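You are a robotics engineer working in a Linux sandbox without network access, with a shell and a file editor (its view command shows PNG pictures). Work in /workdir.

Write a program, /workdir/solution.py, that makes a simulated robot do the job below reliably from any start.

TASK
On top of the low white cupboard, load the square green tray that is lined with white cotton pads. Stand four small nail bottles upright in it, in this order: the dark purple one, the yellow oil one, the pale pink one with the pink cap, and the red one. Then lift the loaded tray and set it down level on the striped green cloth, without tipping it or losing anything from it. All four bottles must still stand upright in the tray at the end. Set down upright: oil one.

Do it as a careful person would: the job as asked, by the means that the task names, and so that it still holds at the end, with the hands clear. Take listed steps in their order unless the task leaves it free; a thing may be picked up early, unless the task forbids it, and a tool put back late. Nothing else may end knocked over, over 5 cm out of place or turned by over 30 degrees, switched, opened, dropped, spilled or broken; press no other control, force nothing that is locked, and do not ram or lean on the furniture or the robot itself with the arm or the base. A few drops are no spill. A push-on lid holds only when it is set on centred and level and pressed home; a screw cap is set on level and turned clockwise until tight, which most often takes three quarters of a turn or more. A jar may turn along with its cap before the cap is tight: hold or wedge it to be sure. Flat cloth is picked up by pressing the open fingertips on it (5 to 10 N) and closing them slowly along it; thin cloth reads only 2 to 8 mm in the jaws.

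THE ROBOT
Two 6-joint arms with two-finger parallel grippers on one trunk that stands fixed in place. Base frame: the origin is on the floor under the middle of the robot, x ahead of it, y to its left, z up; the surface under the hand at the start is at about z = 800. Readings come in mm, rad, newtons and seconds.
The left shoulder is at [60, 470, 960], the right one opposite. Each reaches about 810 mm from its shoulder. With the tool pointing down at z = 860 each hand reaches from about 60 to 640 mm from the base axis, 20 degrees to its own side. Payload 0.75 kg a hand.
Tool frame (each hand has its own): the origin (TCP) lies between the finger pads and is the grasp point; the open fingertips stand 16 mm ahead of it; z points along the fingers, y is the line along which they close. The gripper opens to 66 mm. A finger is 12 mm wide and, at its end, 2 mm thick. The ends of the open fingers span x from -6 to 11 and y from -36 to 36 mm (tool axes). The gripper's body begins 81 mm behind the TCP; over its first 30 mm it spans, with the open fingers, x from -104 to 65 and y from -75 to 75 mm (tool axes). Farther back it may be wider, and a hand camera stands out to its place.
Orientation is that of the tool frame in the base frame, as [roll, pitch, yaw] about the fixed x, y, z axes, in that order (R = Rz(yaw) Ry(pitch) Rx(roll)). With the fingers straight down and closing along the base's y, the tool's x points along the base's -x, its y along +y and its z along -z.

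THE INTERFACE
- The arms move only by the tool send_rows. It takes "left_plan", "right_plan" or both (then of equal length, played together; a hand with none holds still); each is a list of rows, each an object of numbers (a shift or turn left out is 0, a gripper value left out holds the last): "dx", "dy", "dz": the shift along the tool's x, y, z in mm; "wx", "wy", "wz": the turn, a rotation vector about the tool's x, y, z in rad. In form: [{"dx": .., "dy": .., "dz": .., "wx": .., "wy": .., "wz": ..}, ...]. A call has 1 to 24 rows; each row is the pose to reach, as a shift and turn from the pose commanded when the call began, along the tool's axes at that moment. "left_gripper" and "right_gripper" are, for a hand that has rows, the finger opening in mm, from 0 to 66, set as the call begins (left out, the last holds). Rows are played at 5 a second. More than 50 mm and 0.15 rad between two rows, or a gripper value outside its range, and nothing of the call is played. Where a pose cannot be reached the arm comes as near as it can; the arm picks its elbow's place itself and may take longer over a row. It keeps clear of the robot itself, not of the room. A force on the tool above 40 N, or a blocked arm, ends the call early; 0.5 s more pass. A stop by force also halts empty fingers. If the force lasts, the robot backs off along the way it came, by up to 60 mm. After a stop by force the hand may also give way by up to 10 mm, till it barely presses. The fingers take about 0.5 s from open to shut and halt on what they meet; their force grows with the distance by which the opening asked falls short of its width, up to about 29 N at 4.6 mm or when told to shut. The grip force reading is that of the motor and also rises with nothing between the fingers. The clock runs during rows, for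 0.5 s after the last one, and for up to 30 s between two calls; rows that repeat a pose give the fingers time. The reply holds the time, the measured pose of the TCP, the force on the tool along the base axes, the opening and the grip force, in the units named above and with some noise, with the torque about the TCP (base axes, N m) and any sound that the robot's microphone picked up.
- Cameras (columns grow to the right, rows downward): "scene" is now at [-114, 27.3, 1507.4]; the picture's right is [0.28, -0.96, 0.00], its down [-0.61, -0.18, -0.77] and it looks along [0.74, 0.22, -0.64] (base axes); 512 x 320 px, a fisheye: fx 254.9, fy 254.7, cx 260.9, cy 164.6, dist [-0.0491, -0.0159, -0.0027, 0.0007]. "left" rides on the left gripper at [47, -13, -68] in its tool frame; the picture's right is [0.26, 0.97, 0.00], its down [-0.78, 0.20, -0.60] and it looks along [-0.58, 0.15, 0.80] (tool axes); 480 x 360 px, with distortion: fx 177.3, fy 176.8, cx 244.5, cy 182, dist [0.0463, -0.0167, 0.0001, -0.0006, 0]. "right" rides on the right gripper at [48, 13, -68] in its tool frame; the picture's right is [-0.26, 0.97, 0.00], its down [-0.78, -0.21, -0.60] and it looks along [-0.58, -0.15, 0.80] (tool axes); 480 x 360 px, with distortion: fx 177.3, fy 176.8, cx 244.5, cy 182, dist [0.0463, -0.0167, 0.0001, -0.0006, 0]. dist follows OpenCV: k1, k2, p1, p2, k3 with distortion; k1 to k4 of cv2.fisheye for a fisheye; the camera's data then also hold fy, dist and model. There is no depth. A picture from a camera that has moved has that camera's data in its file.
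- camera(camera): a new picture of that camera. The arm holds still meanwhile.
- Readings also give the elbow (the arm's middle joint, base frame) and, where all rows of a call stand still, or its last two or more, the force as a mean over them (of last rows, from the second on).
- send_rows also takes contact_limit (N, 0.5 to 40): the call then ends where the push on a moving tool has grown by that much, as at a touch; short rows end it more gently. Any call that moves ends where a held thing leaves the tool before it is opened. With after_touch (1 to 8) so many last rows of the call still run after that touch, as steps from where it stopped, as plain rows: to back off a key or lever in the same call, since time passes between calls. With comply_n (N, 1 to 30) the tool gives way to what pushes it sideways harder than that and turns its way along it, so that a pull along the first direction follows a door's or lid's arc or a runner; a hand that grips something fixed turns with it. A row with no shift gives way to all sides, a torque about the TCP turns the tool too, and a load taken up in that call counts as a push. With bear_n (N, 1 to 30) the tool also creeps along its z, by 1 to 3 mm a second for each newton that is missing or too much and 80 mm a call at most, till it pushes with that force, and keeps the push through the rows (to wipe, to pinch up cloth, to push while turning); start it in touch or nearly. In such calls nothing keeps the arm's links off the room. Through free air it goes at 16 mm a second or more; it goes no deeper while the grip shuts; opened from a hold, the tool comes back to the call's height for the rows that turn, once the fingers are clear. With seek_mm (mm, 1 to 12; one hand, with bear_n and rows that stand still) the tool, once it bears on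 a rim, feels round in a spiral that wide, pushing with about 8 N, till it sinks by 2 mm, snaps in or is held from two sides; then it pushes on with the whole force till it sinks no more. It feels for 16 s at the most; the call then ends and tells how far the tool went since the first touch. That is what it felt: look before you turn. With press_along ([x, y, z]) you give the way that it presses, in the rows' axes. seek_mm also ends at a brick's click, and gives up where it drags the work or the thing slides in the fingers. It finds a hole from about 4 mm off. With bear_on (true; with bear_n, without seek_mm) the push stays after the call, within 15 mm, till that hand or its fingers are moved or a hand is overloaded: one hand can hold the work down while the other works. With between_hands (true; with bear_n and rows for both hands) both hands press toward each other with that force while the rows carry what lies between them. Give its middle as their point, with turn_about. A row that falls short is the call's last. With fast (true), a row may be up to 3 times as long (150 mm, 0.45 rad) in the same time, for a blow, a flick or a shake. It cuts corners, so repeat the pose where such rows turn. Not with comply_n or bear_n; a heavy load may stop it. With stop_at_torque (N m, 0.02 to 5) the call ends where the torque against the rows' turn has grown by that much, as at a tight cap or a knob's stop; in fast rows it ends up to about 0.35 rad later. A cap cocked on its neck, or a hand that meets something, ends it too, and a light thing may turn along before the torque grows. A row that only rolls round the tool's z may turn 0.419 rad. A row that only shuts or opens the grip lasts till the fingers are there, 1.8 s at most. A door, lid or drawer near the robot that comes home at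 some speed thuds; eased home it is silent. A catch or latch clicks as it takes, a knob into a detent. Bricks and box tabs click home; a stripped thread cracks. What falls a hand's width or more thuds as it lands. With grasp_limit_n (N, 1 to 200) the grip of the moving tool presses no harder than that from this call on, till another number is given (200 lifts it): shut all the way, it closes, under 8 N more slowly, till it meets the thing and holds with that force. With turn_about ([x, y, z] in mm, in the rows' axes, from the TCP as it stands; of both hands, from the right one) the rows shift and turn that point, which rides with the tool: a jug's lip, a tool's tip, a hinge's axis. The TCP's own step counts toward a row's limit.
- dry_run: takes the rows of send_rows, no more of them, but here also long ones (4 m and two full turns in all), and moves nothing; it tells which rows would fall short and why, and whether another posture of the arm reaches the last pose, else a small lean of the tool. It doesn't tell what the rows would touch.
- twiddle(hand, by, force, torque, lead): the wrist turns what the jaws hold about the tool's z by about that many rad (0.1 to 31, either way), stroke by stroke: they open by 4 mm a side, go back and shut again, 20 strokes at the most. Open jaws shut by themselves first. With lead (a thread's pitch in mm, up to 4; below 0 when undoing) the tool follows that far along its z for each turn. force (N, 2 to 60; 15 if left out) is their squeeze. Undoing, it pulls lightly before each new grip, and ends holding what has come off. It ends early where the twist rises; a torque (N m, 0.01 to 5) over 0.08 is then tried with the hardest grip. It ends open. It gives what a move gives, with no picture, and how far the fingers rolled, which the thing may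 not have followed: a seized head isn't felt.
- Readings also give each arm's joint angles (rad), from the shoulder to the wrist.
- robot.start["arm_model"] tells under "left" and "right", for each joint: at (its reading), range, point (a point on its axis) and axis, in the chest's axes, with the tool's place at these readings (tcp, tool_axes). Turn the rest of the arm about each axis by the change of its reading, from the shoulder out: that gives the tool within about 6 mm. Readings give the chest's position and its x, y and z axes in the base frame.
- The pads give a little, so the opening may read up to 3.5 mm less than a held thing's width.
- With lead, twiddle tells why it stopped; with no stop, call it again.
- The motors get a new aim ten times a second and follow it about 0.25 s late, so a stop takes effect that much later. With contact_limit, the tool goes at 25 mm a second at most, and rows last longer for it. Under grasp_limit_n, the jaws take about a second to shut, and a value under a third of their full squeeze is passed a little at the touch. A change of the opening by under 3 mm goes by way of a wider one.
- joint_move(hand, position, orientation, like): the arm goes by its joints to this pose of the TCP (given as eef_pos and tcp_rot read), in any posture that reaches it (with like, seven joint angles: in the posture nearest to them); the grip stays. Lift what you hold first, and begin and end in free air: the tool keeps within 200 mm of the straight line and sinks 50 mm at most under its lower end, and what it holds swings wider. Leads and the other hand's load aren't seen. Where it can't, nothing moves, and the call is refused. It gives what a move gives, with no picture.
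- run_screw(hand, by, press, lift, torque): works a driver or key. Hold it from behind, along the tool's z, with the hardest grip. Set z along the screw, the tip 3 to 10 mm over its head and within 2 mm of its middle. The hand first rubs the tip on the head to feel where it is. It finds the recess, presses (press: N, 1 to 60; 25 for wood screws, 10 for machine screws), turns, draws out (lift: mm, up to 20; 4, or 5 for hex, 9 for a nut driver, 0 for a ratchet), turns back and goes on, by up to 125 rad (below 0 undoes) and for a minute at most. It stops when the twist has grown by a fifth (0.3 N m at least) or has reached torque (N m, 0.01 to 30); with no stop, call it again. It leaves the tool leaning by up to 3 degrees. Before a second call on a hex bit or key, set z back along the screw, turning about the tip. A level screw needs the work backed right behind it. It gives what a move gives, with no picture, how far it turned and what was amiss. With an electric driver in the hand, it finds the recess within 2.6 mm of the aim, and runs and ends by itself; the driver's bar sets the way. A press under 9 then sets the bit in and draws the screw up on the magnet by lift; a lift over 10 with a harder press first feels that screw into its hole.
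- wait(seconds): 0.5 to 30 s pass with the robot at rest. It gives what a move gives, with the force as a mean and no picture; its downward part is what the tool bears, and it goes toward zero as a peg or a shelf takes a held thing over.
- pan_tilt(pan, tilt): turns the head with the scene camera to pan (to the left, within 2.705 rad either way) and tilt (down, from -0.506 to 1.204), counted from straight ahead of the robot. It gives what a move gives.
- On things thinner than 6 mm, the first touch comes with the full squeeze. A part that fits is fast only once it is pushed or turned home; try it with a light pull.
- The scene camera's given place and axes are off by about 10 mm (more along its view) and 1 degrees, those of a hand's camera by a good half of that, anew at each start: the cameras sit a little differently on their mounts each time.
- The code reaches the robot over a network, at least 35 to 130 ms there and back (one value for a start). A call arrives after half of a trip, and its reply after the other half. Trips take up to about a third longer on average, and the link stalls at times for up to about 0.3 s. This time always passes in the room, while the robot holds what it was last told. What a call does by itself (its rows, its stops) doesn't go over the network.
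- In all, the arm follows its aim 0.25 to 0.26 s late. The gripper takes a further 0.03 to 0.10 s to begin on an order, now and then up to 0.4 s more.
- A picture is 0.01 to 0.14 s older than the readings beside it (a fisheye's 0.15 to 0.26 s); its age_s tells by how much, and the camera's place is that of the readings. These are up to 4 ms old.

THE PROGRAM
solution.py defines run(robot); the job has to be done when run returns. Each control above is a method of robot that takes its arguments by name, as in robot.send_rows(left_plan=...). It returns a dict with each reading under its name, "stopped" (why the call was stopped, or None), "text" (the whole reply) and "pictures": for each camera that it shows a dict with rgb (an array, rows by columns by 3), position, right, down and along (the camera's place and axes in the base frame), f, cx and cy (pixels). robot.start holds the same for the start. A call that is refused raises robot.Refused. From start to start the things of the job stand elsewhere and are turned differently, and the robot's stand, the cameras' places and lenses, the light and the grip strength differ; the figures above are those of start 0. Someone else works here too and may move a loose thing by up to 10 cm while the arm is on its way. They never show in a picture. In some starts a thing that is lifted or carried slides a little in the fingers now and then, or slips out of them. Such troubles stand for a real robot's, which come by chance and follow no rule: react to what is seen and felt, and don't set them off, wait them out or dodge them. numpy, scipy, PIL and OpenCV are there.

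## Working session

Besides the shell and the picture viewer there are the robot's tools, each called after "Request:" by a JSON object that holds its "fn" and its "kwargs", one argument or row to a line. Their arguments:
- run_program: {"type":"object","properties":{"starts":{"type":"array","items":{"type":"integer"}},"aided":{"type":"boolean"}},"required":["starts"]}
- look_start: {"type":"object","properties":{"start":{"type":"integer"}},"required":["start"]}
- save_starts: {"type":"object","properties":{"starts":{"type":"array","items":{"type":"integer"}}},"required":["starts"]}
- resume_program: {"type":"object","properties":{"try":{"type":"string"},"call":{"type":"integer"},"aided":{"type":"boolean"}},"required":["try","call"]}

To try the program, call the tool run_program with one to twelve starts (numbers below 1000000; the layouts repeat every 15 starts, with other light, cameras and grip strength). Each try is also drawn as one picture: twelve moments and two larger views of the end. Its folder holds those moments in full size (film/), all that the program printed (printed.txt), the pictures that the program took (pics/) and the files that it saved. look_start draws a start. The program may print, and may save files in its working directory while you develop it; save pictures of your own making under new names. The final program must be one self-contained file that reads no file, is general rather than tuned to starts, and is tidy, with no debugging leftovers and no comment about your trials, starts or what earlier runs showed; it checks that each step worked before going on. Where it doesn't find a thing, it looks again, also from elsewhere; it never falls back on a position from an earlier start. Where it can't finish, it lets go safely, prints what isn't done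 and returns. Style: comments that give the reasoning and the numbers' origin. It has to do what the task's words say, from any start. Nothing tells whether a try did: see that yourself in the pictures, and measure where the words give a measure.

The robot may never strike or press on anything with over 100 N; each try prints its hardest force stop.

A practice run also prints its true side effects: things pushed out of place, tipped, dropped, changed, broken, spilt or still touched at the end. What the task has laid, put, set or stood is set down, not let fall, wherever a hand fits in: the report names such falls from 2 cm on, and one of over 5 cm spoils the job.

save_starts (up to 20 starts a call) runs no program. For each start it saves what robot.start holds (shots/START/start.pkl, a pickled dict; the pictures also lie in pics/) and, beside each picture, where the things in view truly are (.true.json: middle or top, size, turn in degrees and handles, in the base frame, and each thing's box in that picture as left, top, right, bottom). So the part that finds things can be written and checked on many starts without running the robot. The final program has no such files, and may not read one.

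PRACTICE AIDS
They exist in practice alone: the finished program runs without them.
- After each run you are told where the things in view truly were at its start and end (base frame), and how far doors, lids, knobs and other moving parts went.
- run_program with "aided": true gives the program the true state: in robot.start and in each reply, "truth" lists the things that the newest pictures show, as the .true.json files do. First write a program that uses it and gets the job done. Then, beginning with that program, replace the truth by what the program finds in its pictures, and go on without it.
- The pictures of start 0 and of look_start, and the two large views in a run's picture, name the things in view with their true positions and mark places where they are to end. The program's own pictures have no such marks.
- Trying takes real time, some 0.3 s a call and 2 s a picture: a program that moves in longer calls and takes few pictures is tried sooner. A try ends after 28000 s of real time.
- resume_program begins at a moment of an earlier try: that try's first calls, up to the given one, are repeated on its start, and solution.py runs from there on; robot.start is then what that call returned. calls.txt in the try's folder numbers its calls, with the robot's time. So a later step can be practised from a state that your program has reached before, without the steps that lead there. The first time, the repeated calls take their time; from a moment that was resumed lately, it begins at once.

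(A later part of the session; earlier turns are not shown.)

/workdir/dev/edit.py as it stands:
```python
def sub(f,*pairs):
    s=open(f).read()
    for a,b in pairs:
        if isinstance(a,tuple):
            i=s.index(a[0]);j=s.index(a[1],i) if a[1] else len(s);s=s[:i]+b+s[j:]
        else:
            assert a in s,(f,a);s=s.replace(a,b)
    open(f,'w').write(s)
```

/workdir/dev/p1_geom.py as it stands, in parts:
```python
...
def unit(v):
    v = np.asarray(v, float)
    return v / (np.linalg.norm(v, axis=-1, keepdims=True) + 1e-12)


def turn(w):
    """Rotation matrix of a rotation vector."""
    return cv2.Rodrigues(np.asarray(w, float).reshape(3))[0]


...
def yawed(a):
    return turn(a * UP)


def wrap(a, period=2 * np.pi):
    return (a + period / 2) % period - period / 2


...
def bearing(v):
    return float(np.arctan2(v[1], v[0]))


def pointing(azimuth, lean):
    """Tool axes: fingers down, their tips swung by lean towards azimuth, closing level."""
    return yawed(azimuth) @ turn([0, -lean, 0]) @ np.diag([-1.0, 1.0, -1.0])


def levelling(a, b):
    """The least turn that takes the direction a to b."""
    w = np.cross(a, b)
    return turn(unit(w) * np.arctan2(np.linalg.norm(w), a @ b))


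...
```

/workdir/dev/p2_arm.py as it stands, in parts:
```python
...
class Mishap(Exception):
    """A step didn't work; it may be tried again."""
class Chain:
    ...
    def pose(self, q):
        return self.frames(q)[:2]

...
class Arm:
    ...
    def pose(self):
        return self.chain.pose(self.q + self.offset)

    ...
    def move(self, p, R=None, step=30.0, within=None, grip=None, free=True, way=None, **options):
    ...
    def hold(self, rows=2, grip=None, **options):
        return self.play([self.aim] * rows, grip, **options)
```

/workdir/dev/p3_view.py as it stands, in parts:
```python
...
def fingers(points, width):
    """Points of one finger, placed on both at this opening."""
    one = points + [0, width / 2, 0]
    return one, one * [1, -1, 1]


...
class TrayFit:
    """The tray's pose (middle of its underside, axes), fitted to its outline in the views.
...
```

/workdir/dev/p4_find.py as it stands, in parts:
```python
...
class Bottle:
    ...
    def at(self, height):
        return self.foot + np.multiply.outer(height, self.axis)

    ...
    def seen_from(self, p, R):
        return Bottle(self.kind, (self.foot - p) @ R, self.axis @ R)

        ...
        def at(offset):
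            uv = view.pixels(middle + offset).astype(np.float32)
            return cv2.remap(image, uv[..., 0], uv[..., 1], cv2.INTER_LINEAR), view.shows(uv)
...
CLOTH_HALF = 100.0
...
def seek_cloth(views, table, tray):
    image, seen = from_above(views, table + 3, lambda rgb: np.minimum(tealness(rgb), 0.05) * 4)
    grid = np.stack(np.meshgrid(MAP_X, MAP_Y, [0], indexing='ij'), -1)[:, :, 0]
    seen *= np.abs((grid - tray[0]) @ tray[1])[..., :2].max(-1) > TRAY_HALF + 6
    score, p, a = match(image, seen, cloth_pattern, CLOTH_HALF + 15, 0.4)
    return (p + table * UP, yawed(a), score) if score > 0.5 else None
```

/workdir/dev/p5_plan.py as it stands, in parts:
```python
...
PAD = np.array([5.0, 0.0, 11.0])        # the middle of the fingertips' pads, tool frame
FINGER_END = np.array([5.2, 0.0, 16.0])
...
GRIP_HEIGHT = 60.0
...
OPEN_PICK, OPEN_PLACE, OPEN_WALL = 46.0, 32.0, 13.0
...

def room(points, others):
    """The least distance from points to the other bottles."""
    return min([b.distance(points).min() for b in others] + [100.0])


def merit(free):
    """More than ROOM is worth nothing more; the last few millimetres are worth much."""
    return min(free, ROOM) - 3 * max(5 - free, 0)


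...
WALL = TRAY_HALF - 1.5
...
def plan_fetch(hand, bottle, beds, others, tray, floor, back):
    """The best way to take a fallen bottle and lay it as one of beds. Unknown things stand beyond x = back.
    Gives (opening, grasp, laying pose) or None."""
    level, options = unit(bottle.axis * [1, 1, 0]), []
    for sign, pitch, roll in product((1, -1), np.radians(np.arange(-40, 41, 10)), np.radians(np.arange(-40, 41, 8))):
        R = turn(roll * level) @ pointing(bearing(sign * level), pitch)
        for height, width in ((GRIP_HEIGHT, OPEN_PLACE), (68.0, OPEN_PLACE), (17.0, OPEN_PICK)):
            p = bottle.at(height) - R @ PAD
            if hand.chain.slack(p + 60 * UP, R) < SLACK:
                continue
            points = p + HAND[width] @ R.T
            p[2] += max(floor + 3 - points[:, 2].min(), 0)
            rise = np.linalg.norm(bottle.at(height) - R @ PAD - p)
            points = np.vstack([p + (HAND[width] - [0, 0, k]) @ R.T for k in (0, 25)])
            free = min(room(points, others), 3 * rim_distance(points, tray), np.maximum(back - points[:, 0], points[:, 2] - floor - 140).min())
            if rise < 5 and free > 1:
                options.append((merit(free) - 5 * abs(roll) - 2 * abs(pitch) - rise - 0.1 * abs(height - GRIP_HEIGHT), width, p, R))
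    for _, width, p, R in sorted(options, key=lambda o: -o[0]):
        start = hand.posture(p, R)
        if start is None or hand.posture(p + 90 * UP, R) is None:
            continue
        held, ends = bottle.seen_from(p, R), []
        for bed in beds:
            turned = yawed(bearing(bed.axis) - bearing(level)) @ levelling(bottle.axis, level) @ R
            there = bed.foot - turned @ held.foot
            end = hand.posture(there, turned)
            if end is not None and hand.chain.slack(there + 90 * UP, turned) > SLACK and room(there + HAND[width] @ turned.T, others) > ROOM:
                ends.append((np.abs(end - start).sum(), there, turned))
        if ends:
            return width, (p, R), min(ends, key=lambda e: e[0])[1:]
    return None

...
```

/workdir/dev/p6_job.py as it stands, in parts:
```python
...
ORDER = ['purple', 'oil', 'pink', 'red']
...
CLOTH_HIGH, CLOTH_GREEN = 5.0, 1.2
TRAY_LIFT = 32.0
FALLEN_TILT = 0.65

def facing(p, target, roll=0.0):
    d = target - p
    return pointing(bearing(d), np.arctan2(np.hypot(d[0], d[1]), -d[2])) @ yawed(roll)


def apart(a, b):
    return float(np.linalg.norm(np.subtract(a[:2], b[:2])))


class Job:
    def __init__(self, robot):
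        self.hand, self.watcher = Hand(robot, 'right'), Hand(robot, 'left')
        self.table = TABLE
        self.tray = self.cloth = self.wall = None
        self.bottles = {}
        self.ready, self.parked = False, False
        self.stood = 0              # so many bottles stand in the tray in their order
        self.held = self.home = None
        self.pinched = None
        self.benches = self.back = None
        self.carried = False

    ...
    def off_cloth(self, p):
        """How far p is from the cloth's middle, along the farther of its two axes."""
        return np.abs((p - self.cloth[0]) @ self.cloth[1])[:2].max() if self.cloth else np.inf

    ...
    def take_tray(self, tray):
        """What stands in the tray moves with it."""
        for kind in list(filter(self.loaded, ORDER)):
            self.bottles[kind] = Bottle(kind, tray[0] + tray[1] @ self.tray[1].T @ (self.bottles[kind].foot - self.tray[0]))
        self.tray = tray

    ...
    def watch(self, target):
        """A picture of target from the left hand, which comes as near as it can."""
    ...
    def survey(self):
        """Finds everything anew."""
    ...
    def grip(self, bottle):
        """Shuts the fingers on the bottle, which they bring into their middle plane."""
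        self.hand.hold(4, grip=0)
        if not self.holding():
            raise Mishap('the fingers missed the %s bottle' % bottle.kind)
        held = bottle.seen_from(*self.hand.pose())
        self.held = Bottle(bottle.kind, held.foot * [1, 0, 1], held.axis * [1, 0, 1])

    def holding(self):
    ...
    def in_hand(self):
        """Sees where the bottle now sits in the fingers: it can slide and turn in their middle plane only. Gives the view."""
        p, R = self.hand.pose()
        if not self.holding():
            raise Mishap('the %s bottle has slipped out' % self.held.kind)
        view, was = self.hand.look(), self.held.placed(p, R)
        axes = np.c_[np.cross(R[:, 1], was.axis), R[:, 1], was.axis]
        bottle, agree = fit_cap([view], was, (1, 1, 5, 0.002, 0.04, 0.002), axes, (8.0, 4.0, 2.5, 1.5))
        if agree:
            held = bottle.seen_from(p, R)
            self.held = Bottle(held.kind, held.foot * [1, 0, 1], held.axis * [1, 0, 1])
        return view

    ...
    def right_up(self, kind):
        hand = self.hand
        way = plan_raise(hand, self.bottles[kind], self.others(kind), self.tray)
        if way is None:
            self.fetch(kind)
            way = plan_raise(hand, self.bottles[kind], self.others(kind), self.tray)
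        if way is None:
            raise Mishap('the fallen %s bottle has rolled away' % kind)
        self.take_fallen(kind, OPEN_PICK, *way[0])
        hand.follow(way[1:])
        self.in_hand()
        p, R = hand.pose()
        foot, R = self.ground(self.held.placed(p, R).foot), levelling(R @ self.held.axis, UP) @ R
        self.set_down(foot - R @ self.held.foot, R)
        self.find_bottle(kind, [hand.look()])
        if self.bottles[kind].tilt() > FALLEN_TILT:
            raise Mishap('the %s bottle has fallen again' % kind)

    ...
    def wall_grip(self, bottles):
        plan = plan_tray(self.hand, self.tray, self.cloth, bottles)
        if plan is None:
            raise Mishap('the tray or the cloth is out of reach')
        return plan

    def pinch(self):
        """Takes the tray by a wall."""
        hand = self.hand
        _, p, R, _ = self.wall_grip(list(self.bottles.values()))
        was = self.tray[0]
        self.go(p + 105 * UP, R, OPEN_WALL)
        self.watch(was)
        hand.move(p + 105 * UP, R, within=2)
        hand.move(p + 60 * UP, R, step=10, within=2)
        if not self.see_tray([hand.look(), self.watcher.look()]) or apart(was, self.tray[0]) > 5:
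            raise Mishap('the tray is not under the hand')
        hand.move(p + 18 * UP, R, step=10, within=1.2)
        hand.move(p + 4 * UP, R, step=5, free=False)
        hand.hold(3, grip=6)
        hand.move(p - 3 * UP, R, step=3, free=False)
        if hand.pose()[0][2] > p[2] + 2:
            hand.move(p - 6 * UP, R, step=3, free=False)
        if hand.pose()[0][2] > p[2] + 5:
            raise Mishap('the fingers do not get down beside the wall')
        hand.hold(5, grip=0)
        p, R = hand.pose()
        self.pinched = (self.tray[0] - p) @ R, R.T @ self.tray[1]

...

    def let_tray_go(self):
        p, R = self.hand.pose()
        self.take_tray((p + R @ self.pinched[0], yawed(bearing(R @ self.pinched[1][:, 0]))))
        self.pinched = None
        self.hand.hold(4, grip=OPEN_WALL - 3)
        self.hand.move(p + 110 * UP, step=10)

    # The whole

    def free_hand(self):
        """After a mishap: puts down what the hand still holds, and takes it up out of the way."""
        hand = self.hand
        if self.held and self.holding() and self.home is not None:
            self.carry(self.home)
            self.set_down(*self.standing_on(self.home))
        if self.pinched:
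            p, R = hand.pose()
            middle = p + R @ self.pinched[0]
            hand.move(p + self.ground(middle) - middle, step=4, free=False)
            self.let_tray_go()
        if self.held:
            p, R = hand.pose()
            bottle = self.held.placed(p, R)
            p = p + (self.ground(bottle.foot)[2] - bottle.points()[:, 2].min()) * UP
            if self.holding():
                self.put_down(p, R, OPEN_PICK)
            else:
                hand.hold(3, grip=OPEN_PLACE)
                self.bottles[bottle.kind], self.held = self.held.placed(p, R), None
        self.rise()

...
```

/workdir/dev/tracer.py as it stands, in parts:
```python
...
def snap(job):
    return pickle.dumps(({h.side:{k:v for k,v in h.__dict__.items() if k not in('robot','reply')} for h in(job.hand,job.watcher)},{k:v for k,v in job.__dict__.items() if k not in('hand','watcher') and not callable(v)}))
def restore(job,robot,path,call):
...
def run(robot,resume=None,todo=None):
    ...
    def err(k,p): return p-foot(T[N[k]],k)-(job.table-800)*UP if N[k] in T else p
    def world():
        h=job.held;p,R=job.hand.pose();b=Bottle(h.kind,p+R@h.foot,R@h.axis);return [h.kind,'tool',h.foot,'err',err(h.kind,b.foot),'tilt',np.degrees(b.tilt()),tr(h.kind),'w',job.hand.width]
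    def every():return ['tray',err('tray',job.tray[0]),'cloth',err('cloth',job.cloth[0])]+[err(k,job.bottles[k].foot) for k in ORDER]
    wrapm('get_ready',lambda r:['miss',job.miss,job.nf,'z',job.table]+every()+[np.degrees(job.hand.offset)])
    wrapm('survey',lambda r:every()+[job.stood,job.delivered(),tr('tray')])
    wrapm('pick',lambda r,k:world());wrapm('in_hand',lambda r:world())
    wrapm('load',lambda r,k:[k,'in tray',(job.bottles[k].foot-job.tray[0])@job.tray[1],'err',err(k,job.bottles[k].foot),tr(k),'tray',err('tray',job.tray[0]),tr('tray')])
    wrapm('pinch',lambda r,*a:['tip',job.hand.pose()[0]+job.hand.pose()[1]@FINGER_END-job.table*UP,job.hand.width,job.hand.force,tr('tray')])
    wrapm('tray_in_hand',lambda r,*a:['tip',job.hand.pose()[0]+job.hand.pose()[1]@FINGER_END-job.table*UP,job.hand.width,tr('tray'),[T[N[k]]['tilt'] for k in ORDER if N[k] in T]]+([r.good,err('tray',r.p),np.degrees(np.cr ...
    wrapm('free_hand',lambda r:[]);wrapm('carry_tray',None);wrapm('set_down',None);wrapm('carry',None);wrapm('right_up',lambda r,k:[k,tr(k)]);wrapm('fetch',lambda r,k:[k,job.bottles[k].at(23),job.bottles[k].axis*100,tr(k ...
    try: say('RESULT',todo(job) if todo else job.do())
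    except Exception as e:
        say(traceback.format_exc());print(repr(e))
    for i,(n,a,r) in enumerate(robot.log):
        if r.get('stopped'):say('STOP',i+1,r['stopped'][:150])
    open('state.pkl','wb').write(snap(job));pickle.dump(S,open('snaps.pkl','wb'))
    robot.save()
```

```bash
cd /workdir; cut -c1-230 runs/016*/trace.txt
```

```text
7 211s survey tray (0.0,-2.1,0.0) cloth (2.0,0.0,0.0) (-0.3,-3.8,-0.4) (1.8,-2.8,-0.6) (-0.4,-2.3,-0.5) (13.1,18.4,24.0) 3 False true (431.0,-26.0,800.0) tilt 0 yaw -106.0
13 230s take_fallen red tool (-53.3,-0.0,16.1) err (11.8,17.3,24.1) tilt 94.6 true (369.0,70.0,792.0) tilt 92 yaw -34.0 w 17.1
29 272s fetch red (405.6,-238.0,826.2) (-81.3,58.2,-2.0) true (407.0,-234.0,795.0) tilt 93 yaw -126.0
38 294s take_fallen red tool (53.9,0.0,47.3) err (17.7,-15.6,22.3) tilt 91.2 true (408.0,-234.0,796.0) tilt 93 yaw -124.0 w 16.8
41 301s in_hand red tool (53.9,0.0,47.3) err (-0.4,-3.6,-0.9) tilt 0.6 true (437.0,-252.0,812.0) tilt 1 yaw -127.0 w 16.8
51 322s right_up red true (438.0,-248.0,805.0) tilt 0 yaw -127.0
63 336s pick red tool (22.4,-0.0,67.5) err (-3.0,-2.1,-0.7) tilt 1.6 true (437.0,-246.0,804.0) tilt 2 yaw -127.0 w 16.8
66 340s in_hand red tool (21.7,-0.0,67.8) err (-2.4,-1.7,-1.7) tilt 1.9 true (436.0,-245.0,826.0) tilt 2 yaw -127.0 w 16.8
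73 359s in_hand red tool (22.6,0.0,67.8) err (-1.7,-3.3,0.8) tilt 1.0 true (412.0,19.0,818.0) tilt 3 yaw -103.0 w 16.8
81 371s load red in tray (37.8,30.2,1.6) err (-0.2,-3.4,-0.4) true (412.0,20.0,802.0) tilt 0 yaw -103.0 tray (-0.7,-2.2,0.0) true (431.0,-26.0,800.0) tilt 0 yaw -106.0
88 382s survey tray (0.0,-1.9,0.0) cloth (2.0,0.0,0.0) (0.2,-3.2,-1.0) (1.7,-2.8,-0.9) (0.4,-4.0,-2.1) (0.3,-2.1,-1.6) 4 False true (431.0,-26.0,800.0) tilt 0 yaw -106.0
101 407s pinch tip (414.0,-85.4,2.1) 0.3 (8.7,9.0,3.1) true (432.0,-22.0,800.0) tilt 0 yaw -106.0
105 413s tray_in_hand tip (413.6,-84.9,35.3) 0.3 true (432.0,-21.0,832.0) tilt 0 yaw -106.0 [1, 0, 1, 1] True (1.5,-4.5,-1.4) (-1.9,-0.2,0.0)
111 422s tray_in_hand tip (427.4,-309.8,29.4) 0.3 true (429.0,-243.0,829.0) tilt 1 yaw -90.0 [1, 1, 1, 1] True (-0.3,-6.1,1.3) (-1.4,-1.2,0.0)
114 429s tray_in_hand tip (429.1,-307.8,4.6) 0.3 true (430.0,-241.0,805.0) tilt 1 yaw -90.0 [1, 2, 1, 1] True (-0.6,-6.1,1.3) (-0.3,-0.9,0.0)
124 450s survey tray (-2.4,-4.2,0.0) cloth (-1.0,0.0,0.0) (-0.1,-3.6,-1.3) (0.3,-3.2,-1.3) (-0.5,-3.0,-3.2) (-0.5,-2.6,-2.0) 4 True true (430.0,-241.0,805.0) tilt 0 yaw -90.0
RESULT True
```

```bash
cd /workdir/dev; python - <<'E'
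from edit import sub
sub('p5_plan.py',("""    for sign, pitch, roll in product((1, -1), np.radians(np.arange(-40, 41, 10)), np.radians(np.arange(-40, 41, 8))):
        R = turn(roll * level) @ pointing(bearing(sign * level), pitch)
""","""    for sign, skew, pitch, roll in product((1, -1), (0, 0.4, -0.4), np.radians(np.arange(-48, 49, 12)), np.radians(np.arange(-45, 46, 9))):
        R = yawed(skew) @ turn(roll * level) @ pointing(bearing(sign * level), pitch)
"""),("merit(free) - 5 * abs(roll)","merit(free) - 15 * abs(skew) - 5 * abs(roll)"),
("held, ends = bottle.seen_from(p, R), []\n","held, ends = bottle.seen_from(p, R), []\n        held = Bottle(held.kind, held.at(GRIP_HEIGHT) - GRIP_HEIGHT * unit(held.axis * [1, 0, 1]), held.axis * [1, 0, 1]) if False else held\n"))
sub('p5_plan.py',("        held = Bottle(held.kind, held.at(GRIP_HEIGHT) - GRIP_HEIGHT * unit(held.axis * [1, 0, 1]), held.axis * [1, 0, 1]) if False else held\n",""),
("held, ends = bottle.seen_from(p, R), []\n","held, ends = gripped(bottle.seen_from(p, R)), []\n        axis = R @ held.axis\n"),
("yawed(bearing(bed.axis) - bearing(level)) @ levelling(bottle.axis, level) @ R","yawed(bearing(bed.axis) - bearing(axis)) @ levelling(axis, unit(axis * [1, 1, 0])) @ R"),
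("def room(points",'''def gripped(bottle):
    """The bottle (tool frame) as the shut fingers hold it: in their middle plane."""
    height, axis = (PAD - bottle.foot) @ bottle.axis, unit(bottle.axis * [1, 0, 1])
    return Bottle(bottle.kind, bottle.at(height) * [1, 0, 1] - height * axis, axis)


def room(points'''))
sub('p6_job.py',("""        held = bottle.seen_from(*self.hand.pose())
        self.held = Bottle(bottle.kind, held.foot * [1, 0, 1], held.axis * [1, 0, 1])
""","""        self.held = gripped(bottle.seen_from(*self.hand.pose()))
"""),("""            held = bottle.seen_from(p, R)
            self.held = Bottle(held.kind, held.foot * [1, 0, 1], held.axis * [1, 0, 1])
""","""            self.held = gripped(bottle.seen_from(p, R))
"""),
(("        self.pinched = (self.tray[0] - p) @ R","    # The whole"),'''        middle = (self.tray[0] - p) @ R
        middle[1] = np.sign(middle[1]) * WALL        # the fingers have drawn the wall between them
        self.pinched = middle, R.T @ self.tray[1]

    def hanging(self):
        """The pose of the pinched tray."""
        p, R = self.hand.pose()
        return p + R @ self.pinched[0], R @ self.pinched[1]

    def holding_tray_at(self, p, yaw):
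        """The hand's pose at which the pinched tray is level at p."""
        R = yawed(yaw) @ self.pinched[1].T
        return p - R @ self.pinched[0], R

    def tray_in_hand(self):
        """Sees how the tray now hangs in the fingers. Gives the view."""
        (p, R), tray = self.hand.pose(), self.hanging()
        view = self.watch(tray[0])
        fit = TrayFit([view], *tray, spread=(2, 2, 2, 0.1, 0.1, 0.05), pivot=p + R @ FINGER_END,
                      ground=CLOTH_GREEN if self.off_cloth(tray[0]) < CLOTH_HALF + TRAY_HALF else 1)
        self.fit = fit
        if not fit.good:
            raise Mishap('the tray is not to be seen in the fingers')
        self.pinched = (fit.p - p) @ R, R.T @ fit.R
        if abs(self.pinched[1][2, 2]) < np.cos(MOST_SAG):
            raise Mishap('the tray sags in the fingers')
        return view

    def carry_tray(self):
        hand = self.hand
        self.survey()
        if self.stood < len(ORDER):
            return
        yaw = bearing(self.tray[1][:, 0]) + self.wall_grip(list(self.bottles.values()))[3]
        self.pinch()
        hand.move(hand.pose()[0] + TRAY_LIFT * UP, step=5, free=False, within=4)
        for _ in range(8):
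            view = self.tray_in_hand()
            p, R = self.hanging()
            if self.off_cloth(p) > CLOTH_HALF:
                found = seek_cloth([view], self.table, (p, R))
                if found and apart(found[0], self.cloth[0]) > 20:
                    self.cloth = found[:2]
            left = apart(p, self.cloth[0])
            if left < 10:
                break
            part, now = 1 / np.ceil(left / LEG), bearing(R[:, 0])
            goal = np.r_[(p + part * (self.cloth[0] - p))[:2], self.table + TRAY_LIFT]
            hand.move(*self.holding_tray_at(goal, now + part * wrap(yaw - now)), step=10, free=False)
        self.put_tray_down()
        self.carried = True
        self.survey()

    def put_tray_down(self):
        """Lowers the tray, level, till it rests; then the fingers open and go straight up between the bottles."""
        hand, (p, R) = self.hand, self.hanging()
        tray = self.ground(p), yawed(bearing(R[:, 0]))
        p, R = self.holding_tray_at(tray[0], bearing(R[:, 0]))
        hand.move(p - 2 * UP, R, step=4, free=False)
        if hand.pose()[0][2] > p[2] + 1.5:
            hand.move(p - 5 * UP, R, step=3, free=False)
        self.take_tray((self.ground(self.hanging()[0]), tray[1]))
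        self.pinched = None
        hand.hold(4, grip=OPEN_WALL - 3)
        p, R = hand.pose()
        hand.move(p + 25 * UP, R, step=6)
        hand.move(p + 110 * UP, levelling(R[:, 2], -UP) @ R, step=10)

'''),
(("            p, R = hand.pose()\n            middle = p + R @ self.pinched[0]","        if self.held:\n"),"            self.put_tray_down()\n"),
("TRAY_LIFT = 32.0\n","TRAY_LIFT, LEG = 32.0, 100.0\nMOST_SAG = np.radians(9)\n"),
("""        self.parked = False
        self.watcher.move(p, facing(p, target))
""","""        self.parked = False
        if apart(p, self.watcher.pose()[0]) > 15 or self.watcher.pose()[1][:, 2] @ unit(target - p) < 0.99:
            self.watcher.move(p, facing(p, target))
"""))
sub('tracer.py',("+([r.good,err('tray',r.p),np.degrees(np.cross(UP,r.R[:,2]))] if r else [])","+[job.fit.good,err('tray',job.fit.p),np.degrees(np.cross(UP,job.fit.R[:,2]))]"),
("not in('hand','watcher')","not in('hand','watcher','fit')"))
E
python an18.py 0 60; cat > ../solution.py <<'E'
import sys; sys.path.insert(0,'/workdir/dev')
from tracer import run
E
```

```text
2 [0 0] beds 5 [549.  41.] r 708 ang -100 intray 145
1 [0 0] beds 5 [562.   8.] r 694 ang -81 intray 138
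2 [0 0] beds 5 [556. 122.] r 772 ang -1 intray 183
57 60 56.91820168495178
```

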